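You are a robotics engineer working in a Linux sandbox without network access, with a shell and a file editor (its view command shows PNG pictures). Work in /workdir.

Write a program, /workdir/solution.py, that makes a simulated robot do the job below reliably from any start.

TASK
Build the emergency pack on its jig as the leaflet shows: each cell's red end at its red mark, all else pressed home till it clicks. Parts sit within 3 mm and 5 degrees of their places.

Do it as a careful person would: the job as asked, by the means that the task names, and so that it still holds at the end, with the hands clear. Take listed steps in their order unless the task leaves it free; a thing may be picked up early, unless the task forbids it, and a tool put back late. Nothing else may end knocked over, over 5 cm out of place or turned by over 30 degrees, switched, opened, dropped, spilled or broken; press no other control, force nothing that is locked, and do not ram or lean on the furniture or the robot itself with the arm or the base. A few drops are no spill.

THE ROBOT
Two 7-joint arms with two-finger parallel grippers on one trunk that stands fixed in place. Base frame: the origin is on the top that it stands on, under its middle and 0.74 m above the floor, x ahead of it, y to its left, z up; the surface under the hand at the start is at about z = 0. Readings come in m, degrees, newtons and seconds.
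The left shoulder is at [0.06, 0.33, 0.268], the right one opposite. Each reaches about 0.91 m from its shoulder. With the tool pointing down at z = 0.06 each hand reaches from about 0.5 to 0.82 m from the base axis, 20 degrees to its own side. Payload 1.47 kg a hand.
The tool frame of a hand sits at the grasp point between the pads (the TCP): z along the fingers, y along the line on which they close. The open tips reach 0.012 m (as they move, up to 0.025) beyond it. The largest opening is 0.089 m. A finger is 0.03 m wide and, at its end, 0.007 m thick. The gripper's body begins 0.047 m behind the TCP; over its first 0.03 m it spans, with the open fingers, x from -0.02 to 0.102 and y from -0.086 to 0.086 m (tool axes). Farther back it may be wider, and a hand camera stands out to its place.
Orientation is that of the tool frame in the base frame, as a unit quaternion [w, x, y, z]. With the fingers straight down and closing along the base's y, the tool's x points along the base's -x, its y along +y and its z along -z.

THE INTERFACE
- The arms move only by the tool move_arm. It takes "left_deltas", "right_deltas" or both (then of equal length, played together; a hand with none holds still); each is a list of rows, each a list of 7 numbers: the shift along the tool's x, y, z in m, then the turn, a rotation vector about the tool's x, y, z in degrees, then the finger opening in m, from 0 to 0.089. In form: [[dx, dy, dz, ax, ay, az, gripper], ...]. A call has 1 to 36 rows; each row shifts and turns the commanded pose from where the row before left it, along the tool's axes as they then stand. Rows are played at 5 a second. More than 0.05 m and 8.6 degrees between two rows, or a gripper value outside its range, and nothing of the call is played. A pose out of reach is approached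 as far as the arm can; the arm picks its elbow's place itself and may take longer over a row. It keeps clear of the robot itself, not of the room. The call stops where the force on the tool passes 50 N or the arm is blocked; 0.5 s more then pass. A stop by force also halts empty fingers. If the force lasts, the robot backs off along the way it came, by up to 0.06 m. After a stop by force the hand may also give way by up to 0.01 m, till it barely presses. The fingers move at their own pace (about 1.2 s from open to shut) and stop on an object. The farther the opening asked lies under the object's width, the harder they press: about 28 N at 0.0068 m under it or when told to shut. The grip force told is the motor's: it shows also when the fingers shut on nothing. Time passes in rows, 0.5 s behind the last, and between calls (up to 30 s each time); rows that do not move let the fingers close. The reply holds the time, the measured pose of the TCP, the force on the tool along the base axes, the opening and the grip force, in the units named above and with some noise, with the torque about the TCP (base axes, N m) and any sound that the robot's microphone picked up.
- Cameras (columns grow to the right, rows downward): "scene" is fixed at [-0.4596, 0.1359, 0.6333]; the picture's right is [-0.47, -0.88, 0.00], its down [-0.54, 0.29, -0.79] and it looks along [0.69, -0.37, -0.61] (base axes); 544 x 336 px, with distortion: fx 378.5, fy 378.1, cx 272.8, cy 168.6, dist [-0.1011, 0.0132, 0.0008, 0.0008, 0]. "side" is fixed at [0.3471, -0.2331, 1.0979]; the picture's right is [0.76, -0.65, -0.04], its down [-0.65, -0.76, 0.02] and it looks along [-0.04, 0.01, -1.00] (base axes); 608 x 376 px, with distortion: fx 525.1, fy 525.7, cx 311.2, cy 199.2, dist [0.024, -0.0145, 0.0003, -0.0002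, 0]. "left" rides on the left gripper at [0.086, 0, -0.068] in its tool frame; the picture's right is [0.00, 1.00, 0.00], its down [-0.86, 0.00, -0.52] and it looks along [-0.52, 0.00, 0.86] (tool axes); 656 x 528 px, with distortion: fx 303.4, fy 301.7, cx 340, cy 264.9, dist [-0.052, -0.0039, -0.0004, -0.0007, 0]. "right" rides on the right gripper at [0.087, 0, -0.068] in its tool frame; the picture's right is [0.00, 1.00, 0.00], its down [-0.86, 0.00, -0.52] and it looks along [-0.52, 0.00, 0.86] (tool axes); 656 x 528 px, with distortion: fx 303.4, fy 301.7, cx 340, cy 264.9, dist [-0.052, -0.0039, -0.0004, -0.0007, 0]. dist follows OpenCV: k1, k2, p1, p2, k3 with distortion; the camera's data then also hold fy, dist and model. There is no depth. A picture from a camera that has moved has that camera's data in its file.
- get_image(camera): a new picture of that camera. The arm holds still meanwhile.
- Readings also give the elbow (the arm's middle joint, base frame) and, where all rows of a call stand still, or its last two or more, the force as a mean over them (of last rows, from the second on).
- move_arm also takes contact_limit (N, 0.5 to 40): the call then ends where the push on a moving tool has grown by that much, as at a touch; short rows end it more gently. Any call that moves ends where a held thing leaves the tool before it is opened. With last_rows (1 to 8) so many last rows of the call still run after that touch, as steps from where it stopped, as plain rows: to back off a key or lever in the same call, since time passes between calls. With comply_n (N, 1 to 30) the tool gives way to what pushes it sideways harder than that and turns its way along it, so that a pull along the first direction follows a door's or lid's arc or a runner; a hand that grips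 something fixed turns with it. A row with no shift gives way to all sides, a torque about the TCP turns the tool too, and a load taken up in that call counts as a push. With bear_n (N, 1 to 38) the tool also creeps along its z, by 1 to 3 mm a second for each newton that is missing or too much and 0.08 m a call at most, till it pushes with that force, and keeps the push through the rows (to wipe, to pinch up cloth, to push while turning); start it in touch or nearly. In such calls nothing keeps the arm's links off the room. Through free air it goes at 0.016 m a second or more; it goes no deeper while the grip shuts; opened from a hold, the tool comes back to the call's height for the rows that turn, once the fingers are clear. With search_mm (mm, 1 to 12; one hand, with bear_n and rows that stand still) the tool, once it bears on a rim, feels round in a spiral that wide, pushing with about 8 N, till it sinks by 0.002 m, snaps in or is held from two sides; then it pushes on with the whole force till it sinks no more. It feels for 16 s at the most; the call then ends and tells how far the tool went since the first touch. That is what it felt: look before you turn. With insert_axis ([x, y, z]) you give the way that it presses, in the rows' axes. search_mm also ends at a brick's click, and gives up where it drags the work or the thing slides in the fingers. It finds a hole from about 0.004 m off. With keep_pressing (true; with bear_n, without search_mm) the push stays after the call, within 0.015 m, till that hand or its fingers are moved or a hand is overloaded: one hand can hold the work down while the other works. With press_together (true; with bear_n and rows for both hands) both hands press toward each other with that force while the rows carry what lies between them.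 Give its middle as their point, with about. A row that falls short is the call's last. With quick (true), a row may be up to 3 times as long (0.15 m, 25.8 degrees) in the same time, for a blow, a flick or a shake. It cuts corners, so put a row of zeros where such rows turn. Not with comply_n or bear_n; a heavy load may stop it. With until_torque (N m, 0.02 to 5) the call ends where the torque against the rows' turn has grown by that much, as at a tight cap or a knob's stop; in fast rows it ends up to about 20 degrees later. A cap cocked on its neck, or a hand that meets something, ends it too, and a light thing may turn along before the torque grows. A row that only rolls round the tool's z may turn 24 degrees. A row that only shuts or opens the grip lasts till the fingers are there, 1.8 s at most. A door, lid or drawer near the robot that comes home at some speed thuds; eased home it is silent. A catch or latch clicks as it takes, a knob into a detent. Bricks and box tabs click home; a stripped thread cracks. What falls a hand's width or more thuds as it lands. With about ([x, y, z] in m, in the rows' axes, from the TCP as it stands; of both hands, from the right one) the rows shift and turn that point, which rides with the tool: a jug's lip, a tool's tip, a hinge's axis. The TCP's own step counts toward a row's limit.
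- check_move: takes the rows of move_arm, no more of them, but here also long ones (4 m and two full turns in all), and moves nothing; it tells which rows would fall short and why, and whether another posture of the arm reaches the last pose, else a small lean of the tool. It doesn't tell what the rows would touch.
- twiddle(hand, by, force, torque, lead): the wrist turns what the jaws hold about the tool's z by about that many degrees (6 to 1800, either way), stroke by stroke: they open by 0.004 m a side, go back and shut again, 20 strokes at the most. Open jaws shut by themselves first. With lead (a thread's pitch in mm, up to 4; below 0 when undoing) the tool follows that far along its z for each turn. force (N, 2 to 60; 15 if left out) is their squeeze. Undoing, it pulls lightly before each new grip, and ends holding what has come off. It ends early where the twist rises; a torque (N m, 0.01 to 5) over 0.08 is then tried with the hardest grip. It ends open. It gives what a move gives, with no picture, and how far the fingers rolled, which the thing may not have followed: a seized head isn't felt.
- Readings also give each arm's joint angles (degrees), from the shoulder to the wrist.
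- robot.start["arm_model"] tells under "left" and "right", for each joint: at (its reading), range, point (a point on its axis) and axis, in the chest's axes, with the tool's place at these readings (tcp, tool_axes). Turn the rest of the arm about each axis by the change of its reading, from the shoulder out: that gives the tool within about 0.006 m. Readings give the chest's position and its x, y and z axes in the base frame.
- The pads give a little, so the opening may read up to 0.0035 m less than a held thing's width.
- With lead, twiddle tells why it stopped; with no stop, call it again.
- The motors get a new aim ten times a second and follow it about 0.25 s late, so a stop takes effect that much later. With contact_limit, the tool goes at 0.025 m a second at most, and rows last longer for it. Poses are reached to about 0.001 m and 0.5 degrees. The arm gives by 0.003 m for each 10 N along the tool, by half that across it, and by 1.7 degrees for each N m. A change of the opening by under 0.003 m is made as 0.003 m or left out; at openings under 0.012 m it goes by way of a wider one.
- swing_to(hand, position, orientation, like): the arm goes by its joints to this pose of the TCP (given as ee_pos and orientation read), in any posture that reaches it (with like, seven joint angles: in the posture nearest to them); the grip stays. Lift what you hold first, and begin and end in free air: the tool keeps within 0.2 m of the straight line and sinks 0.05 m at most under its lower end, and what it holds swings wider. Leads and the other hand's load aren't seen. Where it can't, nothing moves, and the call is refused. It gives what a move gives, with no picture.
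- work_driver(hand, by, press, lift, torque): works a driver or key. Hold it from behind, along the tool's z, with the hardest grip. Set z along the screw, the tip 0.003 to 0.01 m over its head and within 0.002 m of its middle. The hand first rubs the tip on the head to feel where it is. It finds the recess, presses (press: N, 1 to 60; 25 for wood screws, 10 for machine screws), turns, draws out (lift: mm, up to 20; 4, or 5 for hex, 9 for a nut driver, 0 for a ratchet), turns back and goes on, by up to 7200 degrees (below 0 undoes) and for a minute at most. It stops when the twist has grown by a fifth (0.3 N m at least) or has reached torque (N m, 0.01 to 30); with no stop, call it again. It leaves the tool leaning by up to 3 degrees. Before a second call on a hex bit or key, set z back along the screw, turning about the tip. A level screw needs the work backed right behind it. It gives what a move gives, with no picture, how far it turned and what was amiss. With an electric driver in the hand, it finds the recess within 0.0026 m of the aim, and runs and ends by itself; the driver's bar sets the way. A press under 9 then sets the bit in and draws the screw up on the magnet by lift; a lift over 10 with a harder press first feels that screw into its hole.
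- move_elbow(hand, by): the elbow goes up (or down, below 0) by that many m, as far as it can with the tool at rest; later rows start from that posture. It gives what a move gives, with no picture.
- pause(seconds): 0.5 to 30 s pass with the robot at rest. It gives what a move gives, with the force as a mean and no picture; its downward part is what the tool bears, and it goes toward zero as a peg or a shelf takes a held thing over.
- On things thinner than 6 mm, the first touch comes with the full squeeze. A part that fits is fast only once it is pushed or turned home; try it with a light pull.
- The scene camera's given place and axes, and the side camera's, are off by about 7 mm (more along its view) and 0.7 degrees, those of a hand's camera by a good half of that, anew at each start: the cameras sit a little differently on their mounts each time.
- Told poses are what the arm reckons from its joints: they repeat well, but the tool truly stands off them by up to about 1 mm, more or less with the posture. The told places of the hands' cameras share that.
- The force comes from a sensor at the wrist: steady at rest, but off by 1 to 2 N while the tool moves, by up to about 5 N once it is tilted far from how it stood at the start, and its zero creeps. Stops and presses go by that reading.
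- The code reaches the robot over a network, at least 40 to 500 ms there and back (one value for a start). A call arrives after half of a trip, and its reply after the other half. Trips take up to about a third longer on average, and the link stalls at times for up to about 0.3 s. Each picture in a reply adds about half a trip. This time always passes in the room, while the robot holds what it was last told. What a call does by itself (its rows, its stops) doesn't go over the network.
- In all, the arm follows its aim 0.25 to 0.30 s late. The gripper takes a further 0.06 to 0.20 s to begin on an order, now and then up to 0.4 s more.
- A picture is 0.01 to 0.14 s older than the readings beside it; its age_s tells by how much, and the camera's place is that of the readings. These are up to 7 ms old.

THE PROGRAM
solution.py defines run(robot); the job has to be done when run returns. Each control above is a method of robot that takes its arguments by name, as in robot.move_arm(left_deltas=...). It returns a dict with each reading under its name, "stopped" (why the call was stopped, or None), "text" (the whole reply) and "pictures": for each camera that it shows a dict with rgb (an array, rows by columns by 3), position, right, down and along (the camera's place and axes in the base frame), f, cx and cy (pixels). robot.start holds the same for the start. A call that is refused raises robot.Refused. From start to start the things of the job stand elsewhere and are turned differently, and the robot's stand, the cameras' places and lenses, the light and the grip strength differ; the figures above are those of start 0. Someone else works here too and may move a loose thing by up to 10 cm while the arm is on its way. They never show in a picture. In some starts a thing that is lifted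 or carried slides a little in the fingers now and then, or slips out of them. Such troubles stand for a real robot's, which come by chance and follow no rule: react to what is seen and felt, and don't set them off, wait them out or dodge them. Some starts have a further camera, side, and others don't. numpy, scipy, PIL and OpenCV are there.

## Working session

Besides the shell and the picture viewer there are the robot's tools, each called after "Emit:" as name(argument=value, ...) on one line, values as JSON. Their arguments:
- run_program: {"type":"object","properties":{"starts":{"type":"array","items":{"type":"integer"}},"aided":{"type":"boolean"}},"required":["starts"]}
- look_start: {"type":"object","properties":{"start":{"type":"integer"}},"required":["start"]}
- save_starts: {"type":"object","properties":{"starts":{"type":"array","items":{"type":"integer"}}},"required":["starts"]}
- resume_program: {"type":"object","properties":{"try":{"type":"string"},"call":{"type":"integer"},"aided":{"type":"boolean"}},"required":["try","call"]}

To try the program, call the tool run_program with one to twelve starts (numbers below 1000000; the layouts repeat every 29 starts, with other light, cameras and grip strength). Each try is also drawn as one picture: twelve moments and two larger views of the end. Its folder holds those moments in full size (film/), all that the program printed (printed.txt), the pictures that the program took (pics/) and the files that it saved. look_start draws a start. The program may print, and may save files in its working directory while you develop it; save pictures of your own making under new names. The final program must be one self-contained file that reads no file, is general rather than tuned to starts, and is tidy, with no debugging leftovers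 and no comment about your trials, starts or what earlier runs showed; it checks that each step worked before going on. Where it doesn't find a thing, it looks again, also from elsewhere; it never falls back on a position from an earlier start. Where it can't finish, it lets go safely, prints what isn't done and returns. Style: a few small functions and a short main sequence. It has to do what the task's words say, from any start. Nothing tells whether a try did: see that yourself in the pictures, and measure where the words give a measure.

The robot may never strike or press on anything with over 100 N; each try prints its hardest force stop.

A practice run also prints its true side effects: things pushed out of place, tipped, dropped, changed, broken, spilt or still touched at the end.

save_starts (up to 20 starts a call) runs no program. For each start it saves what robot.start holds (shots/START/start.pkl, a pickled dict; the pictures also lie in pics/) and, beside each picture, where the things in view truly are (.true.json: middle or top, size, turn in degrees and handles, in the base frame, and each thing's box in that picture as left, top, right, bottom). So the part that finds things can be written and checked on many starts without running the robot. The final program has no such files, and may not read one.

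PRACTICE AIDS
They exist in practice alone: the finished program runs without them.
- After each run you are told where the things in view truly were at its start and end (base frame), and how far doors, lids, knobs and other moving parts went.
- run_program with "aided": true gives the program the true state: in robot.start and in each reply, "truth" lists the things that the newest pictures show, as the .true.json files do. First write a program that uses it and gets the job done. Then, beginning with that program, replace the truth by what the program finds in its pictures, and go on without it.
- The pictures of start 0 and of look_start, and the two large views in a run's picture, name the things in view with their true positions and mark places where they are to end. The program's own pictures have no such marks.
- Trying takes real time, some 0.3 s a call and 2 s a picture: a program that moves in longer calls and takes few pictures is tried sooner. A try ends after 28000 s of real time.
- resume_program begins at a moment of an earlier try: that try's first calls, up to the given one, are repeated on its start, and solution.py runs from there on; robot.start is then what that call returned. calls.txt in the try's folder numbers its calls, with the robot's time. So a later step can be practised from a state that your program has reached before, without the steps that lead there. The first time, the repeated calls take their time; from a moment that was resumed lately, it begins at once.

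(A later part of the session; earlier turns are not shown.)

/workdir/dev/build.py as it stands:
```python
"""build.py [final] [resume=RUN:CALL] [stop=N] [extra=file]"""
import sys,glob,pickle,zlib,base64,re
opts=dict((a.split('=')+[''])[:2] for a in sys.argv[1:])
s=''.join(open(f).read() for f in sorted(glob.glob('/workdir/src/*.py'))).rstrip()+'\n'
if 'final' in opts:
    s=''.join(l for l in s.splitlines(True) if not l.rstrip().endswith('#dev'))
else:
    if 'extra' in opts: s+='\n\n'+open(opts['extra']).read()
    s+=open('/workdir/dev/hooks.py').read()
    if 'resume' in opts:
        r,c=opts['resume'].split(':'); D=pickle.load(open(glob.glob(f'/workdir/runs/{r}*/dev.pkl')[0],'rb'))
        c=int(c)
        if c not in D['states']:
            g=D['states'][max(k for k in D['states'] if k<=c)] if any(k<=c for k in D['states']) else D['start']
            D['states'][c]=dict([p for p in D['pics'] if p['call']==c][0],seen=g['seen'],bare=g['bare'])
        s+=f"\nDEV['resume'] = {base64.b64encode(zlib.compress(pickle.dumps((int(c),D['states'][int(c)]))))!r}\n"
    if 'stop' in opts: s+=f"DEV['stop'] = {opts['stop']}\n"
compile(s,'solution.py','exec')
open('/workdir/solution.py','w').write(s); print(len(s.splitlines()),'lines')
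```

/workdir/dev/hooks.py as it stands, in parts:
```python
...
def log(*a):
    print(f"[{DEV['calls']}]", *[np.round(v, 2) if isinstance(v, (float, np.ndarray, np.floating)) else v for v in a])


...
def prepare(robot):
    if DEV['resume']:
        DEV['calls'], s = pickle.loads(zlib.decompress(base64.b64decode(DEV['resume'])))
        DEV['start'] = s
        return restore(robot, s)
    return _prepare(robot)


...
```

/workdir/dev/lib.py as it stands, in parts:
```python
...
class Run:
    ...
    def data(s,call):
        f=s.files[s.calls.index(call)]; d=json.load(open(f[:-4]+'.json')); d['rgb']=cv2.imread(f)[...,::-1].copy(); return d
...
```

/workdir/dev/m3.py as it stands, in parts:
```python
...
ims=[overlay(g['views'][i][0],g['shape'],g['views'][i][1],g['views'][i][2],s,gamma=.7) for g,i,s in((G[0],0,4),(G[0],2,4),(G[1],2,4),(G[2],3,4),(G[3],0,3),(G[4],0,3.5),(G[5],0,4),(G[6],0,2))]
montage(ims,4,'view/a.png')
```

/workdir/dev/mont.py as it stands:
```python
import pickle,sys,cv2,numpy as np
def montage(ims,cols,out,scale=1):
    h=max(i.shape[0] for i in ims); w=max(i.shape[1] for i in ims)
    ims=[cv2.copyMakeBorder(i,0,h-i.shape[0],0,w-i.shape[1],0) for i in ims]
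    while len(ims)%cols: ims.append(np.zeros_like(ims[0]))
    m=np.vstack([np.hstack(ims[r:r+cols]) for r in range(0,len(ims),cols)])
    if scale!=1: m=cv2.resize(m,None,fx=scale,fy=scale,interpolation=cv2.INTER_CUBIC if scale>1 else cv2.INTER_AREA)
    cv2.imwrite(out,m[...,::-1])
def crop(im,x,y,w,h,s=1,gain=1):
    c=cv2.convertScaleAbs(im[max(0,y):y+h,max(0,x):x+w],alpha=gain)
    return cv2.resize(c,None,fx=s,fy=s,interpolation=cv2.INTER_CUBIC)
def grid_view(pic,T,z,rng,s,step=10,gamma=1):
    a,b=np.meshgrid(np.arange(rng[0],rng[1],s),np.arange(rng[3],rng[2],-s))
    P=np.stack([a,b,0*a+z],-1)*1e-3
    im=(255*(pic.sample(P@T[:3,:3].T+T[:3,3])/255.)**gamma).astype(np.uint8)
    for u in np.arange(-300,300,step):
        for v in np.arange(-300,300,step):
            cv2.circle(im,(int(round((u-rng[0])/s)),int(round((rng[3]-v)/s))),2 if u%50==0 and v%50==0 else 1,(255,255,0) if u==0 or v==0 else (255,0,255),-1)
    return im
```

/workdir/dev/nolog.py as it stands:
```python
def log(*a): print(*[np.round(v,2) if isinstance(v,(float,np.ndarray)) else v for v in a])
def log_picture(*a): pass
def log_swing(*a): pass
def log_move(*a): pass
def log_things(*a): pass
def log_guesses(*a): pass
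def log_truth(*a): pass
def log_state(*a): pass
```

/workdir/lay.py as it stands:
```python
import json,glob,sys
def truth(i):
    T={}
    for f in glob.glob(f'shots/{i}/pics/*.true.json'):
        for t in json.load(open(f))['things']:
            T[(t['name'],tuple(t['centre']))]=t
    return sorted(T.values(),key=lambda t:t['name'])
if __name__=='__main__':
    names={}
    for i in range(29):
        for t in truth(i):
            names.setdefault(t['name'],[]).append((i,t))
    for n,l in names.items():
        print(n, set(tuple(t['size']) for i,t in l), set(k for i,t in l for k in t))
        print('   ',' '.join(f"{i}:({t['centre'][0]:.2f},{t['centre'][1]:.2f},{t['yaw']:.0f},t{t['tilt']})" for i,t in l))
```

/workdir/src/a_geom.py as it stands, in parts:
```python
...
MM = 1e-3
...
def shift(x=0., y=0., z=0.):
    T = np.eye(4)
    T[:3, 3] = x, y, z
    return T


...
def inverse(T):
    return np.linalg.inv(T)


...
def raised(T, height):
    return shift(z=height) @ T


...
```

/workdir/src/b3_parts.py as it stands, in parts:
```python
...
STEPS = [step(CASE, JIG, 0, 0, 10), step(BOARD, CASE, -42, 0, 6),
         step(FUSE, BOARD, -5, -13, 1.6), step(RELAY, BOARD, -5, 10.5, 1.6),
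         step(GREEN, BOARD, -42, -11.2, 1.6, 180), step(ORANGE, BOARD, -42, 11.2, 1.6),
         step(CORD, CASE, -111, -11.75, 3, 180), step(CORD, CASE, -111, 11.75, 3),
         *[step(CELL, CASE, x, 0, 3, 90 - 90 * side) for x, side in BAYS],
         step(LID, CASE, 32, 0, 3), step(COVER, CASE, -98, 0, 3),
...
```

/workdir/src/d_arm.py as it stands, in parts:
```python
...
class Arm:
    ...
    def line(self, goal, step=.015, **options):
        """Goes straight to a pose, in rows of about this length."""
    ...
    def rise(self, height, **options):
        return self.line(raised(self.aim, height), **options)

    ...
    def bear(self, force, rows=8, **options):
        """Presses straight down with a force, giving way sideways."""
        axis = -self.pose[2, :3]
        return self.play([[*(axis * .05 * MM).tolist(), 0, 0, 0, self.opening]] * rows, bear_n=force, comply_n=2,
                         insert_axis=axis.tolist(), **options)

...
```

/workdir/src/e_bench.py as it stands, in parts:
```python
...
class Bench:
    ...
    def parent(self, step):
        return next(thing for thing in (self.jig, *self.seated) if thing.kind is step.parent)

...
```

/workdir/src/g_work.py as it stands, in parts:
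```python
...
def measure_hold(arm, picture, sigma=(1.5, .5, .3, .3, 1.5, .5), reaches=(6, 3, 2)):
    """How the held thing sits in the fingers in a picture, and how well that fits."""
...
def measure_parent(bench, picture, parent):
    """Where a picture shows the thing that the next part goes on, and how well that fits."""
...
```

Emit:
resume_program(try="014_start15", call=144, aided=true)

```text
start 15: the program ran to its end; ended at 426 s after 93 calls; force stops 0; side effects: ep lamp is still touched; picture: runs/015_start15/film.png
truly, at the start (base frame, m): white pack case middle [0.228, 0.219, 0.008], turned 64.0 degrees; charger board middle [0.416, 0.363, 0.01], turned -123.0 degrees; yellow cell middle [0.237, -0.09, 0.015], turned -95.0 degrees; yellow cell middle [0.232, -0.138, 0.015], turned -95.0 degrees; yellow cell middle [0.228, -0.186, 0.015], turned -95.0 degrees; blue relay middle [0.439, 0.502, 0.009], turned 10.0 degrees; red fuse middle [0.439, 0.063, 0.006], turned 175.0 degrees; orange mains terminal middle [0.439, 0.545, 0.007], turned -109.0 degrees; green lamp terminal middle [0.322, 0.422, 0.007], turned -143.0 degrees; cord grip middle [0.475, 0.203, 0.006], turned 65.0 degrees; cord grip middle [0.491, 0.284, 0.006], turned -13.0 degrees; long pack lid middle [0.425, -0.186, 0.015], turned -76.0 degrees; grey terminal cover middle [0.383, -0.341, 0.015], turned -139.0 degrees; red test button middle [0.174, 0.003, 0.007], turned -29.0 degrees; green charge lens middle [0.488, 0.103, 0.007], turned -65.0 degrees; emergency pack leaflet middle [0.622, 0.142, 0.133], turned -95.0 degrees
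truly, at the end (base frame, m): white pack case middle [0.365, 0.11, 0.018], turned -95.0 degrees; charger board middle [0.368, 0.152, 0.026], turned -95.0 degrees; yellow cell middle [0.237, -0.09, 0.015], turned -95.0 degrees; yellow cell middle [0.232, -0.138, 0.015], turned -95.0 degrees; yellow cell middle [0.228, -0.186, 0.015], turned -95.0 degrees; blue relay middle [0.379, 0.156, 0.027], turned 85.0 degrees; red fuse middle [0.356, 0.158, 0.026], turned 84.0 degrees; orange mains terminal middle [0.439, 0.545, 0.007], turned -109.0 degrees; green lamp terminal middle [0.401, 0.343, 0.082], turned -167.0 degrees; cord grip middle [0.475, 0.203, 0.006], turned 65.0 degrees; cord grip middle [0.491, 0.284, 0.006], turned -13.0 degrees; long pack lid middle [0.425, -0.186, 0.015], turned -76.0 degrees; grey terminal cover middle [0.383, -0.341, 0.015], turned -139.0 degrees; red test button middle [0.174, 0.003, 0.007], turned -29.0 degrees; green charge lens middle [0.488, 0.103, 0.007], turned -65.0 degrees; emergency pack leaflet middle [0.622, 0.142, 0.133], turned -95.0 degrees
 1 [0. 0. 0.]  z 64.1 e [-0.4  0.9  0.3] F [-0.2  0.   0.4] w 88.8 0.1 
[227] things gree(402,343,0.91) cord(437,519,0.53)
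[227] guess gree:2.15/0/106 gree:1.83/0/16 gree:1.81/0/-74 gree:1.80/0/-164
[227] plan green terminal left 1.71 [0.41 0.33 0.  ]
[228]     l 1 [0. 0. 0.]  z 47.8 e [0.3 0.1 0.1] F [0.2 0.1 0.3] w 28.4 0.0 
[231] over green terminal [0.79 0.59] 0.99
[232]     l 2 [ 4.81 -0.14 15.28]  z 48.4 e [-0.2 -0.6  0.4] F [-0.2  0.5  0.1] w 28.4 0.0 
[232] truth green lamp terminal [ 0.51 -0.83  0.5 ] yaw 106.0 105.89 tilt 90
[233]     l 6 [ 5.18  0.   19.32] {'contact_limit': 6} z 28.7 e [-0.3  0.3  0.2] F [0.  0.6 0. ] w 28.4 0.1 
[234]     l 1 [0. 0. 0.]  z 28.7 e [-0.2  0.3  0.1] F [0.  0.6 0.3] w 16.0 28.2 
[235]     l 3 [ -9.32  -0.   -34.77]  z 64.7 e [ 0.1 -0.3  0.1] F [0.1 0.4 0. ] w 16.0 28.3 
Traceback (most recent call last):
  File "solution.py", line 908, in swing_once
    reply = self.read(self.robot.swing_to(hand=self.name, position=T[:3, 3].tolist(), orientation=[w, x, y, z],
                      ~~~~~~~~~~~~~~~~~~~^^^^^^^^^^^^^^^^^^^^^^^^^^^^^^^^^^^^^^^^^^^^^^^^^^^^^^^^^^^^^^^^^^^^^^
  File "solution.py", line 1608, in call
    reply = f(**k)
Refused: it found no way there; nothing moved

During handling of the above exception, another exception occurred:

Traceback (most recent call last):
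  File "solution.py", line 1637, in run
    _run(Counted(robot))
    ~~~~^^^^^^^^^^^^^^^^
  File "solution.py", line 1507, in run
    fit_part(bench, step)
    ~~~~~~~~^^^^^^^^^^^^^
  File "solution.py", line 1490, in fit_part
    put(bench, plan.arm, plan.goal)
    ~~~^^^^^^^^^^^^^^^^^^^^^^^^^^^^
  File "solution.py", line 1432, in put
    hover(arm, goal @ inverse(arm.held), LIFT)
    ~~~~~^^^^^^^^^^^^^^^^^^^^^^^^^^^^^^^^^^^^^
  File "solution.py", line 1359, in hover
    arm.swing(q[0])
    ~~~~~~~~~^^^^^^
  File "solution.py", line 902, in swing
    self.swing_once(q)
    ~~~~~~~~~~~~~~~^^^
  File "solution.py", line 911, in swing_once
    raise Trouble(f'the {self.name} arm was refused: {refusal}')
<run_path>.Trouble: the left arm was refused: it found no way there; nothing moved

[236] END t 425.2 cpu 6.28
```

```bash
cd /workdir; cut -c1-230 runs/015_start15/printed.txt | head -100
```

```text
[144] STATE 2 fuse t 0.0 cpu 0.56
[146] things lens(487,103,1.00) cord(474,202,0.99) cell(238,-88,0.65) cord(91,-395,0.62) cord(608,-412,0.62) cord(491,281,0.92) cord(252,-120,0.59) rela(14,647,0.55) butt(176,9,1.00) cord(727,-492,0.55) lid(424,-186,0.69) oran(440
[146] guess fuse:1.62/1/0 butt:1.23/0/144 butt:1.23/0/53 butt:1.20/0/-126
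[146] plan fuse left 0.53 seat
[147]     l 1 [0. 0. 0.]  z 51.1 e [ 0.1 -0.4  0.5] F [ 0.1 -0.1  0.6] w 23.2 0.0 
[151] over fuse [1.24 0.32] 0.9
[152]     l 2 [ 0.36 -1.18 16.  ]  z 50.0 e [-0.2 -0.5  0.4] F [-0.1  0.   0. ] w 23.2 0.1 
[152] truth red fuse [ 0.28 -0.27 -0.03] yaw 6.0 -173.78 tilt 0
[153]     l 6 [-0.  0. 20.] {'contact_limit': 6} z 30.0 e [-0.1  0.1  0.4] F [ 0.1 -0.2  0. ] w 23.2 0.1 
[154]     l 1 [0. 0. 0.]  z 30.2 e [-0.   0.1  0.2] F [ 0.2 -0.2  0.1] w 10.8 28.0 
[155]     l 3 [ -0.   0. -36.]  z 66.9 e [ 0.2 -0.  -0.5] F [0.2 0.2 0.2] w 10.8 27.5 
[159] hold [-0.09 -0.42  0.    0.    0.19 -0.09] 0.89
[159] parent [ 0.51 -0.58 -0.05  0.03 -0.07 -0.08 -0.8  -0.85  0.03  0.    0.   -0.04] 0.8
[160]     l 1 [ 0.53 -0.97 -0.01]  z 76.7 e [-0.1  0.1  0.3] F [ 0.2  0.  -0.2] w 10.8 28.0 
[161]     l 6 [ 0.06 -0.14 20.58] {'contact_limit': 5} z 56.7 e [-0.7  0.1 -0.3] F [ 0.1  0.1 -0.3] w 10.8 28.2 
[161] aim [-0.69  0.2  -8.98] [-0.03 -0.06  0.04]
[162] hold [-0.22  0.02  0.01  0.01 -0.39 -0.07] 0.75
[162] parent [ 0.43 -0.52  0.19 -0.01 -0.04 -0.13 -0.97 -0.79  0.02  0.    0.   -0.04] 0.76
[163]     l 1 [0.33 0.18 0.  ]  z 56.7 e [-0.1 -0.2 -0.3] F [0.1 0.4 0.1] w 10.8 27.2 
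[164]     l 1 [-0.01 -0.01  2.22] {'contact_limit': 5} z 55.1 e [-0.3  0.1 -0.9] F [-0.3  0.1  1.3] w 10.8 27.8 
[164] aim [-0.24  0.15 -7.1 ] [ 0.05  0.08 -0.08]
[165]     l 9 [-0.04 -0.05  8.2 ] {'contact_limit': 3} z 54.1 e [ 0.1  0.3 -8.1] F [0.2 0.2 0.4] w 10.8 27.7 stopped in row 3 (left hand): touch
[165] touch [ 0.07  0.31 -6.1 ]
[167]     l 8 [-0.  -0.   0.4] {'bear_n': 6} z 53.1 e [-0.6  0.6  0.6] F [-0.8  2.2  6.9] w 10.8 27.8 
[167] press 6 [-0.48  0.86 -5.1 ] [-0.04  0.01 -0.24]
[168]     l 8 [-0.  -0.   0.4] {'bear_n': 12} z 52.6 e [ 0.1 -0.   0.1] F [-0.8  1.2 10.7] w 10.8 28.3 
[168] press 12 [-0.38  0.85 -4.6 ] [-0.29 -0.06 -0.08]
[169]     l 8 [-0.  -0.   0.4] {'bear_n': 24} z 48.1 e [-0.  -0.2  4.1] F [-0.2  0.9 23.6] w 10.8 28.1 heard: snap
[169] press 24 [-0.42  0.62 -0.1 ] [-0.69 -0.12 -0.09]
[170]     l 8 [-0.   -0.01  0.4 ] {'bear_n': 37} z 47.9 e [ 0.   0.  -0.2] F [-1.8  0.6 38. ] w 11.2 27.9 
[170] press 37 [-0.42  0.62  0.1 ] [-0.86 -0.28 -0.09]
[171]     l 8 [ 0.   -0.01  0.4 ] {'bear_n': 2} z 48.0 e [ 0.6 -1.4 -0.5] F [ 3.1 -1.9  0.2] w 11.2 27.8 
[173]     l 4 [ 0.    0.07 -3.  ] {'contact_limit': 3} z 48.1 e [-0.  -0.2  2.9] F [ 3.  -0.2 -1. ] w 11.2 28.2 stopped in row 4 (left hand): touch
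[174]     l 1 [0. 0. 0.]  z 47.9 e [ 0.8 -1.1  0.2] F [0.2 0.1 0.1] w 19.2 0.1 
[175]     l 3 [ -0.06   0.92 -35.99]  z 84.0 e [ 0.5 -1.7  0.1] F [ 0.4  0.2 -0.1] w 19.2 0.1 
[176] truth red fuse [-0.37  0.11  0.37] yaw 84.0 -95.27 tilt 0
[176] STATE 3 relay t 324.2 cpu 2.45
[177]     l 1 [0. 0. 0.]  z 83.7 e [ 0.4 -1.8  0.4] F [ 0.2  0.3 -0.5] w 88.4 0.1 
[179] things oran(440,545,0.97) rela(437,500,0.93)
[179] guess rela:1.78/1/0 rela:1.30/0/11 rela:1.25/1/0 rela:1.14/0/-81
[179] plan relay left 0.0 seat
[180]     l 1 [0. 0. 0.]  z 50.1 e [-0.3 -0.1 -0.2] F [ 0.3  0.4 -0.1] w 29.2 0.0 
[183] over relay [0.73 0.68] 0.92
[184]     l 2 [-0.66 -0.3  16.  ]  z 50.1 e [0.6 0.1 0.5] F [0.3 0.2 0.1] w 29.2 0.0 
[184] truth blue relay [0.2  0.19 0.62] yaw 10.0 -170.11 tilt 0
[185]     l 6 [-0. -0. 20.] {'contact_limit': 6} z 30.6 e [ 0.1 -0.   0. ] F [0.  0.2 0.2] w 29.2 0.1 
[186]     l 1 [0. 0. 0.]  z 30.8 e [ 0.1 -0.1 -0.2] F [0.4 0.3 0. ] w 17.2 28.2 
[187]     l 3 [  0.   0. -36.]  z 66.6 e [-0.   0.3  0. ] F [-0.1  0.2 -0.5] w 17.2 27.7 
[190] hold [ 1.09 -0.75  0.02  0.01  2.04 -0.1 ] 0.56
[190] parent [ 0.06 -0.39  0.22 -0.05 -0.08  0.07 -0.66 -0.78  0.04  0.    0.    0.03] 0.77
[191]     l 1 [-1.61  0.07 -0.01]  z 77.2 e [0.1 0.6 0.4] F [0.3 0.4 0.1] w 17.2 28.1 
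[192]     l 6 [ 0.68  0.02 20.26] {'contact_limit': 5} z 57.2 e [-0.1  0.1  0.1] F [ 0.1  0.3 -0.3] w 17.2 27.6 
[192] aim [-0.41  0.08 -8.56] [0.09 0.08 0.22]
[193] hold [-0.65 -0.14 -0.01 -0.01 -0.77  0.01] 0.6
[193] parent [-0.28 -0.4   0.17 -0.08 -0.1   0.09 -0.62 -0.77  0.03  0.    0.    0.04] 0.77
[194]     l 1 [ 0.39 -0.18 -0.01]  z 57.4 e [-0.4  0.3 -0.1] F [ 0.4  0.3 -0.3] w 17.2 27.8 
[195]     l 1 [0.05 0.   2.59] {'contact_limit': 5} z 55.1 e [ 0.5  0.2 -0.4] F [1.1 0.6 2.6] w 17.2 28.0 
[195] aim [ 0.35  0.16 -6.58] [ 0.02  0.13 -0.08]
[196]     l 9 [0.17 0.01 8.2 ] {'contact_limit': 3} z 54.7 e [ 0.1  0.2 -8.2] F [0.7 0.1 0.7] w 17.2 27.2 stopped in row 3 (left hand): touch
[196] touch [ 0.16  0.18 -6.17]
[198]     l 8 [0.01 0.   0.4 ] {'bear_n': 6} z 54.3 e [ 0.5 -0.  -0. ] F [0.1 1.1 4.7] w 17.2 27.7 
[198] press 6 [ 0.66  0.13 -5.78] [ 0.02  0.13 -0.08]
[199]     l 8 [0.01 0.   0.4 ] {'bear_n': 12} z 53.5 e [0.4 0.4 0.4] F [-2.   1.6 12.8] w 17.2 28.1 
[199] press 12 [ 1.11  0.49 -4.99] [ 0.02  0.25 -0.08]
[200]     l 8 [0.01 0.   0.4 ] {'bear_n': 24} z 51.9 e [-0.3  0.   1.2] F [-1.   0.6 22.7] w 17.2 27.8 
[200] press 24 [ 0.85  0.52 -3.39] [-0.31  0.61 -0.08]
[201]     l 8 [ 0.  -0.   0.4] {'bear_n': 37} z 48.3 e [-0.1  0.2  3.2] F [-1.7  2.4 39.2] w 17.2 28.0 heard: snap
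[201] press 37 [0.74 0.75 0.22] [-0.4   1.07 -0.08]
[202]     l 8 [ 0.  -0.   0.4] {'bear_n': 2} z 48.3 e [-1.3 -1.1 -0.4] F [ 3.2 -1.6  0.2] w 16.8 28.0 
[204]     l 4 [ 0.01  0.02 -3.  ] {'contact_limit': 3} z 48.7 e [-0.3 -0.1  2.6] F [ 3.4  0.  -1.4] w 16.8 27.8 stopped in row 3 (left hand): touch
[205]     l 1 [0. 0. 0.]  z 48.6 e [-1.8 -0.7  0.1] F [0.2 0.4 0. ] w 24.8 0.1 
[206]     l 3 [  0.45   0.34 -36.  ]  z 84.6 e [-1.7 -0.4  0.1] F [ 0.3  0.4 -0.5] w 24.8 0.0 
[207] truth blue relay [-0.77  0.27  1.02] yaw 85.0 -95.27 tilt 0
[207] STATE 4 green terminal t 375.8 cpu 3.83
[208]     l 1 [0. 0. 0.]  z 84.2 e [-1.7 -0.8  0.5] F [ 0.4  0.3 -0.2] w 88.8 0.0 
[211] things gree(321,422,0.93)
[211] guess gree:1.94/0/-143 gree:1.70/0/37 gree:1.65/0/-53 gree:1.47/0/127
[211] plan green terminal left 1.04 [0.4  0.33 0.01]
[212]     l 1 [0. 0. 0.]  z 49.1 e [0.4 0.  0.3] F [-0.3  0.7 -0.3] w 28.4 0.1 
[215] over green terminal [0.3  0.04] 0.97
[216]     l 2 [ 3.54 -0.21 15.61]  z 48.2 e [-0.2 -0.1  0.4] F [-0.2  0.6 -0.2] w 28.4 0.1 
[216] truth green lamp terminal [ 0.22 -0.63  0.5 ] yaw -143.0 -143.08 tilt 90
[217]     l 6 [ 4.16 -0.   19.56] {'contact_limit': 6} z 28.3 e [-0.5 -0.2  0.4] F [ 0.1  0.3 -0.1] w 28.4 0.0 
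[218]     l 1 [0. 0. 0.]  z 28.3 e [0.5 0.4 0.1] F [-0.1  0.3  0.1] w 16.0 28.6 
[219]     l 3 [ -7.48  -0.   -35.21]  z 64.2 e [-0.   0.1  0.4] F [ 0.   0.5 -0.4] w 16.0 28.5 
[221]     l 9 [ 6.89  0.09 32.27] {'contact_limit': 6} z 31.0 e [ 0.6 -0.4  0.2] F [-0.1  0.3  0.4] w 16.0 28.0 
[222]     l 8 [1.04 0.01 4.89] {'contact_limit': 4} z 28.3 e [ 0.3 -0.6 -2.1] F [ 0.2 -0.1  0.7] w 16.0 27.6 stopped in row 7 (left hand): touch
[223]     l 1 [0. 0. 0.]  z 28.3 e [-0.   0.1  0. ] F [0.5 0.3 0. ] w 24.4 0.1 
[224]     l 3 [ -7.35  -0.13 -35.24]  z 64.2 e [-0.5  0.7  0.2] F [0.3 0.1 0.1] w 24.4 0.1 
[225]     l 1 [0. 0. 0.]  z 64.1 e [-0.4  0.9  0.3] F [-0.2  0.   0.4] w 88.8 0.1 
[227] things gree(402,343,0.91) cord(437,519,0.53)
[227] guess gree:2.15/0/106 gree:1.83/0/16 gree:1.81/0/-74 gree:1.80/0/-164
[227] plan green terminal left 1.71 [0.41 0.33 0.  ]
[228]     l 1 [0. 0. 0.]  z 47.8 e [0.3 0.1 0.1] F [0.2 0.1 0.3] w 28.4 0.0 
[231] over green terminal [0.79 0.59] 0.99
[232]     l 2 [ 4.81 -0.14 15.28]  z 48.4 e [-0.2 -0.6  0.4] F [-0.2  0.5  0.1] w 28.4 0.0 
[232] truth green lamp terminal [ 0.51 -0.83  0.5 ] yaw 106.0 105.89 tilt 90
[233]     l 6 [ 5.18  0.   19.32] {'contact_limit': 6} z 28.7 e [-0.3  0.3  0.2] F [0.  0.6 0. ] w 28.4 0.1 
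[234]     l 1 [0. 0. 0.]  z 28.7 e [-0.2  0.3  0.1] F [0.  0.6 0.3] w 16.0 28.2 
[235]     l 3 [ -9.32  -0.   -34.77]  z 64.7 e [ 0.1 -0.3  0.1] F [0.1 0.4 0. ] w 16.0 28.3 
```

```bash
cd /workdir; grep -l heard runs/*/printed.txt; grep -n "heard" runs/*/calls.txt | head; ls runs/004_start8 runs/005_start4 runs/006_start4; head -c 1500 runs/015_start15/calls.txt; grep -n "press\|touch\|aim" runs/013_start15/printed.txt | cut -c1-200 | head -40
```

```text
runs/015_start15/printed.txt
runs/004_start8:
calls.txt
film
film.png
pics
printed.txt
solution.py

runs/005_start4:
S.pkl
calls.txt
film
film.png
pics
printed.txt
solution.py

runs/006_start4:
S.pkl
calls.txt
film
film.png
pics
printed.txt
solution.py
1 4.9 s swing_to
2 6.9 s swing_to
3 8.9 s swing_to
4 10.9 s swing_to
5 12.7 s swing_to
6 14.6 s swing_to
7 15.0 s get_image
8 16.5 s swing_to
9 18.8 s swing_to
10 19.1 s get_image
11 22.2 s swing_to
12 22.6 s get_image
13 26.2 s swing_to
14 26.6 s get_image
15 28.7 s swing_to
16 29.0 s get_image
17 31.6 s swing_to
18 34.2 s swing_to
19 37.3 s swing_to
20 37.9 s get_image
21 40.7 s swing_to
22 41.0 s get_image
23 44.8 s swing_to
24 45.1 s get_image
25 48.0 s swing_to
26 48.4 s get_image
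27 52.7 s swing_to
28 53.1 s get_image
29 59.4 s swing_to
30 61.3 s swing_to
31 61.6 s get_image
32 65.0 s swing_to
33 67.7 s swing_to
34 68.0 s get_image
35 70.8 s swing_to
36 73.9 s swing_to
37 76.7 s swing_to
38 77.1 s get_image
39 80.6 s swing_to
40 83.2 s swing_to
41 85.0 s swing_to
42 85.4 s get_image
43 89.1 s swing_to
44 91.3 s swing_to
45 91.7 s get_image
46 96.0 s swing_to
47 98.9 s swing_to
48 99.2 s get_image
49 103.0 s swing_to
50 105.2 s swing_to
51 105.5 s get_image
52 107.5 s swing_to
53 107.8 s get_image
54 110.3 s swing_to
55 112.2 s swing_to
56 113.7 s move_arm
57 116.4 s swing_to
58 118.5 s swing_to
59 118.8 s get_image
60 121.2 s move_arm
61 123.3 s move_arm
62 125.5 s move_arm
63 127.0 s move_arm
64 128.2 s swing_to
65 132.0 s swing_to
66 132.3 s get_image
67 133.7 s move_arm
68 135.2 s move_arm
69 135.5 s get_image
70 136.8 s move_arm
71 137.9 s move_arm
72 141.9 s move_arm
73 142.3 s get_image
74 145.1 s move_arm
75 147.5 s move_arm
76 150.0 s move_arm
77 152.5 s move_ar
```

```bash
cd /workdir; ./r <<'E'
from lib import *
fs=sorted(glob.glob('runs/004_start8/pics/*left.png'))+sorted(glob.glob('runs/003_start8/pics/*left.png'))
ims=[cv2.putText(cv2.imread(f)[...,::-1].copy(),f[5:8]+os.path.basename(f),(10,40),0,1.2,(255,255,0),2) for f in fs]
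montage(ims,5,'view/a.png',.4)
E
```

```text
(no output)
```

View /workdir/view/a.png

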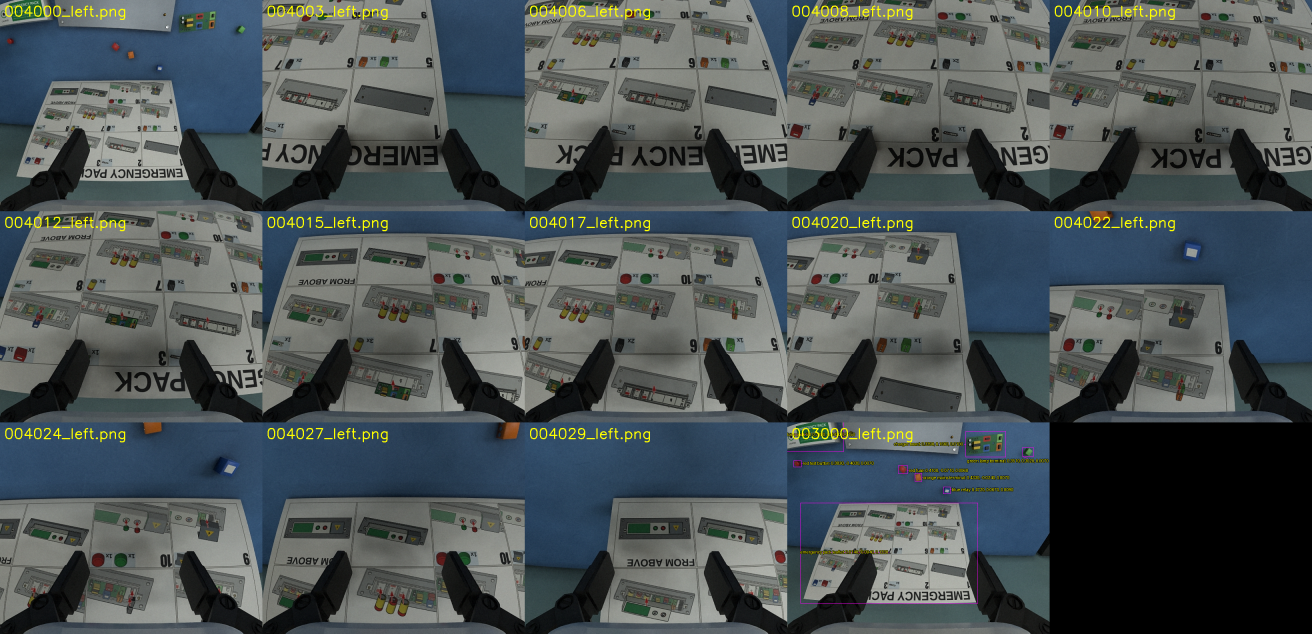

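```bash
cd /workdir; sed -n 1,200p runs/014_start15/printed.txt | grep -n "" | sed -n 18,62p | cut -c1-220; echo; cut -c1-250 runs/013_start15/printed.txt | tail -30; echo; cut -c1-250 runs/011_start15/printed.txt | tail -30
```

```text
18:[45] things gree(323,422,1.01)
19:[48] things cord(221,-165,0.54)
20:[48] STATE 0 case t 98.9 cpu 11.1
21:[51] things case(227,220,0.83)
22:[53] things case(227,219,0.84)
23:[53] plan case right 0.82 seat
24:[56]     r 1 [0. 0. 0.]  z 413.7 e [ 0.8 -0.6 -0.1] F [ 0.1 -0.3 -0.4] w 64.0 0.1 
25:[59] over case [1.23 0.1 ] 0.91
26:[60]     r 2 [-0.22  1.2  16.  ]  z 47.2 e [0.6 0.2 0.2] F [-0.2  0.  -0.2] w 64.0 0.1 
27:[60] truth white pack case [-0.28  0.31  0.  ] yaw 64.0 64.14 tilt 0
28:[61]     r 6 [ 0. -0. 20.] {'contact_limit': 6} z 27.4 e [ 0.5  0.  -0. ] F [-0.1  0.1 -0.2] w 64.0 0.1 
29:[62]     r 1 [0. 0. 0.]  z 27.8 e [ 0.6 -0.  -0.4] F [0.2 0.1 1.8] w 52.4 27.4 
30:[63]     r 3 [ -0.   0. -36.]  z 64.1 e [ 0.1  0.3 -0.7] F [ 0.3  0.1 -1.1] w 52.4 27.0 
31:[66] hold [-0.57  0.17 -0.26 -0.06  0.14 -0.1 ] 0.85
32:[66] parent [-0.09 -0.24  0.19  0.   -0.03 -0.09  0.    0.    0.    0.    0.    0.  ] 0.95
33:[67]     r 1 [0.5  0.11 0.  ]  z 59.4 e [-0.6  0.   0. ] F [ 0.3 -0.1 -0.7] w 52.4 27.0 
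34:[68]     r 3 [0.01 0.02 8.07] {'contact_limit': 5} z 51.1 e [ 0.5 -0.1  0.2] F [ 0.3 -0.2 -0.9] w 52.4 27.1 
35:[68] aim [  0.45  -0.14 -13.37] [0.17 0.03 0.  ]
36:[69] hold [ 0.01  0.03 -0.06 -0.03 -0.01 -0.02] 0.83
37:[69] parent [-0.    0.06  0.15  0.   -0.05 -0.11  0.    0.    0.    0.    0.    0.  ] 0.91
38:[70]     r 1 [ 0.06 -0.32  0.  ]  z 51.6 e [-0.4  0.6 -0.3] F [ 0.5 -0.1 -1. ] w 52.4 27.9 
39:[71]     r 1 [0.   0.01 2.6 ] {'contact_limit': 5} z 49.0 e [-0.3  0.5 -0.3] F [ 0.3 -0.1 -0.8] w 52.4 26.5 
40:[71] aim [ -0.28   0.45 -11.37] [ 0.13 -0.   -0.03]
41:[72]     r 14 [ 0.    0.04 13.1 ] {'contact_limit': 3} z 37.8 e [ 0.   0.2 -2.2] F [ 0.5 -0.1 -0.3] w 52.4 27.1 stopped in row 14 (right hand): touch
42:[72] touch [ 0.    0.25 -0.16]
43:[74]     r 8 [0.  0.  0.4] {'bear_n': 6} z 37.9 e [-0.8 -0.4 -0.5] F [-1.1 -0.7  5.9] w 52.4 27.0 
44:[74] press 6 [-0.84 -0.17 -0.26] [ 0.13 -0.17 -0.11]
45:[75]     r 8 [0.  0.  0.4] {'bear_n': 12} z 37.8 e [ 0.   0.2 -0.3] F [3.  0.4 8.7] w 52.4 26.7 
46:[75] press 12 [-0.82  0.03 -0.16] [-0.04 -0.16 -0.03]
47:[76]     r 8 [0.  0.  0.4] {'bear_n': 24} z 37.0 e [ 0.3 -0.3  0.4] F [-1.2 -1.6 22.6] w 52.4 27.0 
48:[76] press 24 [-0.56 -0.29  0.64] [-0.41 -1.11 -0.03]
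49:[77]     r 8 [ 0.01 -0.    0.4 ] {'bear_n': 37} z 36.4 e [0.4 0.2 0.2] F [-0.3 -1.  34. ] w 52.4 28.1 
50:[77] press 37 [-0.14 -0.13  1.24] [-0.52 -1.68 -0.03]
51:[78]     r 8 [ 0.01 -0.    0.4 ] {'bear_n': 2} z 36.5 e [ 0.7  0.2 -0.5] F [2.7 1.4 2.4] w 52.4 27.9 
52:[80]     r 4 [-0.1   0.06 -3.  ] {'contact_limit': 3} z 36.8 e [0.2 0.  2.7] F [ 3.4  3.2 -1. ] w 52.4 27.7 stopped in row 2 (right hand): touch
53:[81]     r 1 [0. 0. 0.]  z 36.7 e [1.7 1.1 0.1] F [ 0.5 -0.1  0.2] w 60.8 0.0 
54:[82]     r 3 [ -1.3    0.47 -35.97]  z 73.0 e [ 1.8  0.9 -0.3] F [ 0.3 -0.3  0. ] w 60.8 0.1 
55:[83] truth white pack case [ 0.01 -0.9  -0.  ] yaw -95.0 -95.27 tilt 0
56:[83] STATE 1 board t 159.7 cpu 13.14
57:[84]     r 1 [0. 0. 0.]  z 72.7 e [1.9 0.7 0. ] F [ 0.2 -0.3 -0.2] w 88.8 0.1 
58:[86] things boar(416,364,0.57) rela(439,497,0.75)
59:[86] plan board left 0.63 seat
60:[89]     l 1 [0. 0. 0.]  z 413.6 e [-0.6 -0.3 -0. ] F [-0.1  0.  -0.3] w 31.6 0.1 
61:[91] over board [0.41 0.25] 0.83
62:[92]     l 2 [-0.39  0.   16.  ]  z 53.1 e [ 0.7 -0.5 -0.4] F [ 0.1  0.1 -0.2] w 31.6 0.1 

[73]     r 12 [0. 0. 0.] {'bear_n': 10, 'comply_n': 1} z 36.6 F [ 1.8 -1.   7.9] w 52.4 26.9 
[74]     r 8 [0. 0. 0.] {'bear_n': 1, 'comply_n': 1} z 37.8 F [ 2.  -0.9  1. ] w 52.4 27.2 
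[75]     r 1 [0. 0. 0.]  z 37.0 F [ 0.6 -0.5  0.1] w 60.4 0.0 
[76]     r 5 [ -1.48   1.08 -59.97]  z 97.6 F [ 0.2 -0.3 -0.1] w 60.4 0.1 
[77]     r 1 [0. 0. 0.]  z 97.6 F [ 0.2 -0.2 -0.2] w 0.0 17.0 
[80]     r 2 [ 0.42 -0.08 22.33]  z 39.0 F [ 0.2 -0.2 -0.3] w 0.0 16.5 
[81]     r 10 [0. 0. 0.] {'bear_n': 6} z 34.4 F [-1.4 -0.1  4.4] w 0.0 16.9 
[81] TOUCH 150 -25 10.93
[83]     r 3 [  0.01   0.09 -40.  ]  z 71.8 F [ 0.4  0.1 -0.5] w 0.0 16.7 
[86]     r 2 [-0.06 -0.6  22.32]  z 31.3 F [ 0.3 -0.1  0. ] w 0.0 16.8 
[87]     r 10 [0. 0. 0.] {'bear_n': 6} z 24.4 F [-1.2 -2.1  5.7] w 0.0 16.8 
[87] TOUCH 150 -100 0.93
[89]     r 3 [  0.03   0.01 -40.  ]  z 62.6 F [ 0.4 -0.2 -0.4] w 0.0 16.5 
[90]     r 1 [0. 0. 0.]  z 62.6 F [ 0.5  0.  -0.2] w 88.8 0.1 
[109] END t 217.4 cpu 3.48

[77]       pos [364.6 103.9  36. ] rot [-0.57 -0.6   0.1 ] M [0.11, 0.42, 0.12]
[78]     r 3 [0. 0. 0.]  z 36.0 F [-2.   0.  37.9] w 52.4 27.8 
[78]       pos [364.6 103.9  36. ] rot [-0.57 -0.6   0.1 ] M [0.02, 0.42, 0.13]
[79]     r 3 [0. 0. 2.]  z 36.0 F [-2.1 -1.7 42.7] w 52.4 28.0 
[79]       pos [364.6 103.9  36. ] rot [-0.57 -0.6   0.1 ] M [-0.44, 1.3, 0.42]
[80]     r 3 [0. 0. 2.]  z 35.8 F [-3.3 -3.1 43.4] w 52.4 27.7 
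[80]       pos [364.7 103.7  35.8] rot [-0.48 -0.52  0.11] M [0.24, 0.76, 0.28]
[81]     r 3 [0. 0. 2.]  z 36.1 F [ 0.1 -0.5  1.3] w 52.4 27.3 stops so far: 1, the hardest at 52 N | stopped in row 3 (right hand): the force on the tool passed its limit at 52 N (the readings are from after the stop); the commanded pose is now the 
[81]       pos [364.3 103.4  36.1] rot [-0.64 -0.35  0.27] M [-0.06, 0.14, 0.02]
[83]     r 3 [ 0.  0. -3.]  z 38.4 F [ 0.4 -0.1 -1.5] w 52.4 27.6 stops so far: 1, the hardest at 52 N
[83]       pos [364.4 103.4  38.4] rot [-0.48 -0.52  0.11] M [0.01, 0.05, -0.01]
[84]     r 3 [ 0.  0. -3.]  z 41.2 F [ 0.4 -0.4 -1. ] w 52.4 27.6 stops so far: 1, the hardest at 52 N
[84]       pos [364.2 103.4  41.2] rot [-0.48 -0.52  0.11] M [0.05, 0.06, -0.01]
[85]     r 3 [ 0.  0. -3.]  z 44.7 F [ 0.5 -0.5 -1.1] w 52.4 27.1 stops so far: 1, the hardest at 52 N
[85]       pos [364.2 103.2  44.7] rot [-0.48 -0.52  0.11] M [0.07, 0.07, -0.01]
[86]     r 3 [ 0.  0. -3.]  z 47.7 F [ 0.2  0.1 -1. ] w 52.4 26.7 stops so far: 1, the hardest at 52 N
[86]       pos [364.2 103.5  47.7] rot [-0.48 -0.52  0.11] M [-0.02, 0.03, -0.01]
[87]     r 3 [ 0.  0. -3.]  z 50.6 F [ 0.4  0.3 -1.2] w 52.4 27.6 stops so far: 1, the hardest at 52 N
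[87]       pos [364.2 103.4  50.6] rot [-0.48 -0.52  0.11] M [-0.04, 0.06, -0.01]
[88]     r 3 [ 0.  0. -3.]  z 53.3 F [ 0.3 -0.1 -1. ] w 52.4 27.6 stops so far: 1, the hardest at 52 N
[88]       pos [364.2 103.3  53.3] rot [-0.48 -0.52  0.11] M [0.02, 0.03, -0.01]
[89]     r 3 [ 0.  0. -3.]  z 57.1 F [ 0.6 -0.1 -1.3] w 52.4 27.6 stops so far: 1, the hardest at 52 N
[89]       pos [364.3 103.3  57.1] rot [-0.48 -0.52  0.11] M [0.01, 0.08, -0.01]
[90]     r 3 [ 0.  0. -3.]  z 59.5 F [ 0.4 -0.2 -1. ] w 52.4 27.4 stops so far: 1, the hardest at 52 N
[90]       pos [363.7 103.4  59.5] rot [-0.48 -0.52  0.11] M [0.02, 0.06, -0.01]
[91]     r 3 [ 0.  0. -3.]  z 62.4 F [ 0.5 -0.3 -0.9] w 52.4 27.3 stops so far: 1, the hardest at 52 N
[91]       pos [364.  103.5  62.4] rot [-0.48 -0.52  0.11] M [0.05, 0.07, -0.01]
[92]     r 3 [ 0.  0. -3.]  z 65.2 F [ 0.5  0.1 -1. ] w 52.4 27.2 stops so far: 1, the hardest at 52 N
[92]       pos [364.  103.6  65.2] rot [-0.48 -0.52  0.11] M [-0.02, 0.06, -0.01]
[93] END t 183.4 cpu 0.68
```

```bash
cd /workdir; ./r <<'E'
from lib import *
R=Run(14)
ims=[cv2.convertScaleAbs(R.data(c)['rgb'],alpha=1.25) for c in (53,83,98,101,111,115)]
montage(ims,3,'view/a.png',1)
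E
```

```text
(no output)
```

View /workdir/view/a.png

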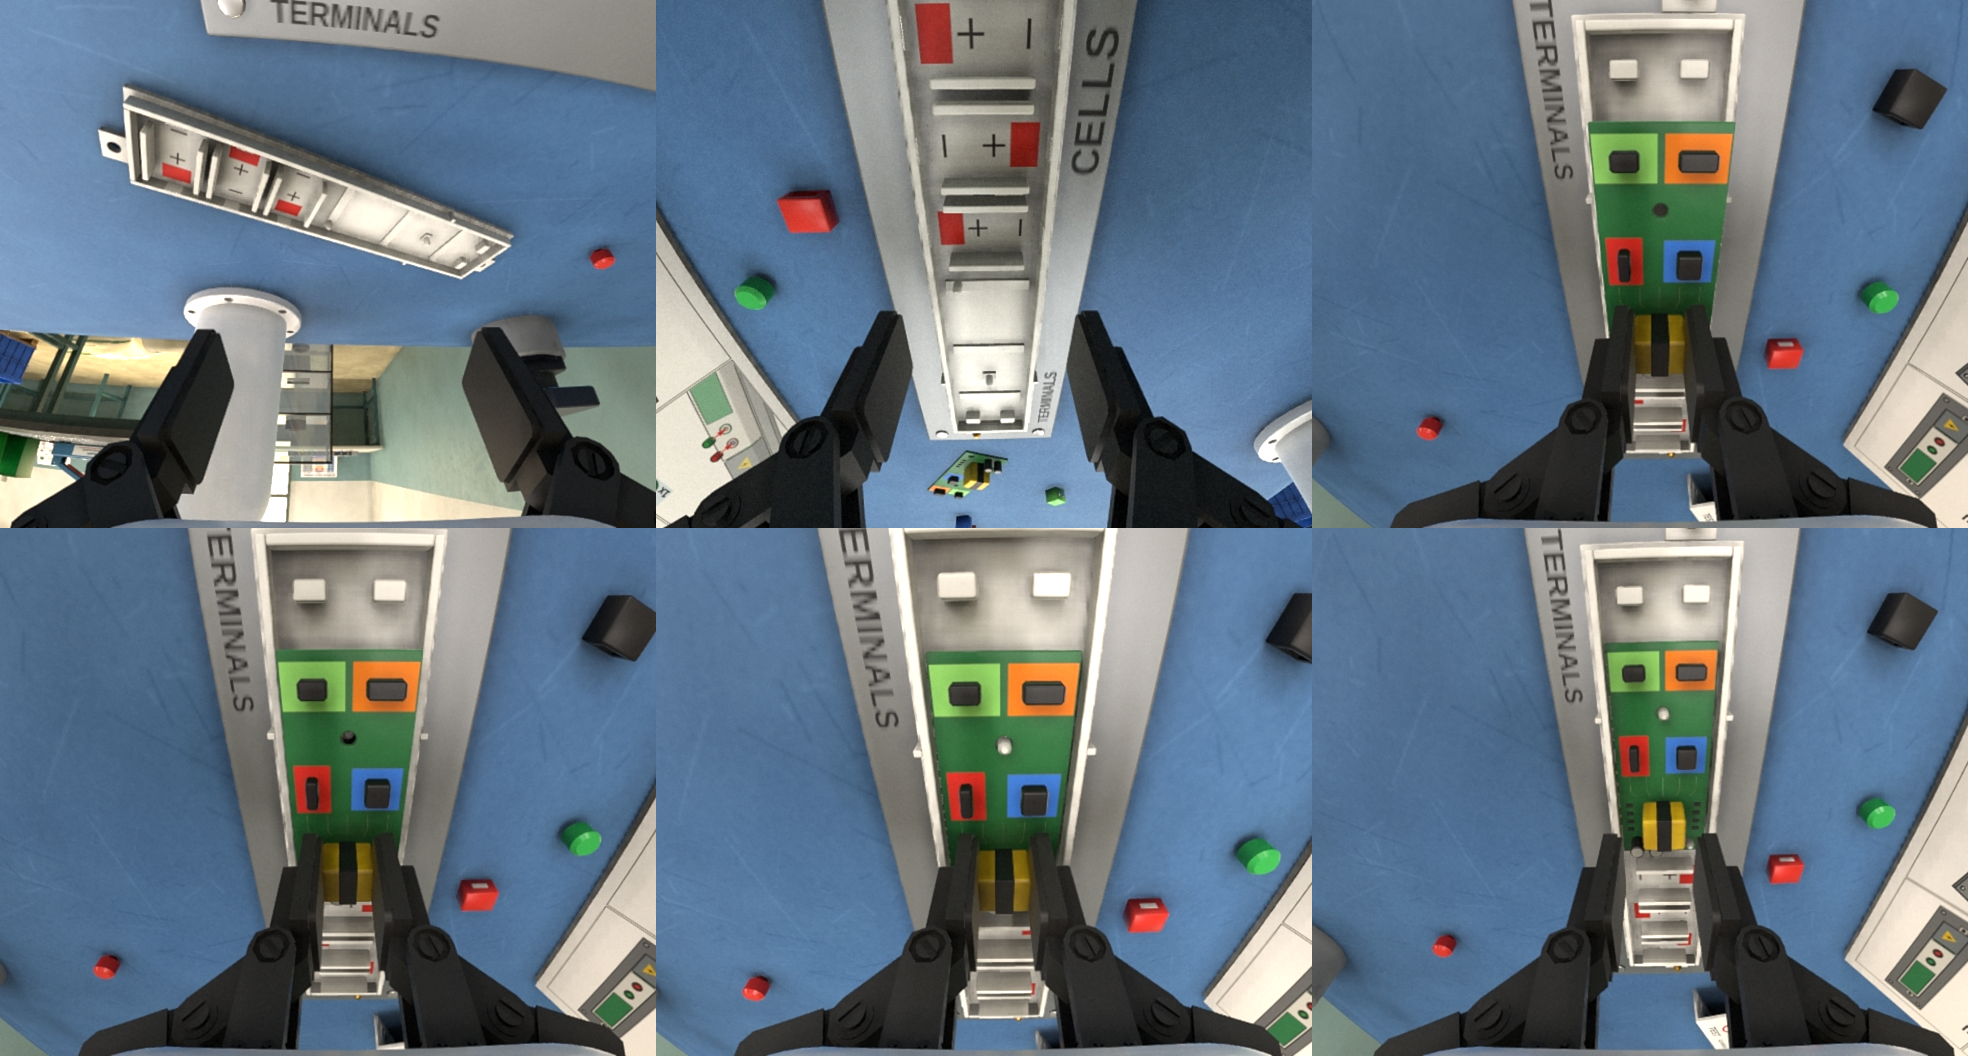

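```bash
cd /workdir; cat > dev/x1.py <<'E'
def run(robot):
    bench = prepare(robot)
    arm = bench.arms[0]
    step = STEPS[1]
    picture = arm.picture()
    arm.held, held = measure_hold(arm, picture)
    pose, seen = measure_parent(bench, picture, bench.parent(step))
    for dx, dy in ((0, 0), (1, 0), (2, 0), (1, -1), (0, -1), (1, 1)):
        tool = pose @ step.seat @ shift(dx * MM, dy * MM) @ inverse(arm.held)
        arm.line(raised(tool, 9 * MM), .004)
        arm.line(raised(tool, -2 * MM), .001, contact_limit=3)
        log('PROBE', dx, dy, (inverse(pose @ step.seat) @ arm.pose @ arm.held)[:3, 3] * 1e3)
        if arm.pose[2, 3] - tool[2, 3] < 3 * MM:
            arm.picture()
            for force in (6, 12, 24):
                arm.bear(force)
                log('press', force, (inverse(pose @ step.seat) @ arm.pose @ arm.held)[:3, 3] * 1e3)
            arm.bear(2)
            arm.picture()
            arm.rise(.012, step=.002)
            arm.picture()
            return
        arm.line(raised(arm.aim, 9 * MM + tool[2, 3] - arm.aim[2, 3]), .004)
E
python3 dev/build.py resume=014:101 extra=dev/x1.py
```

```text
1670 lines
```

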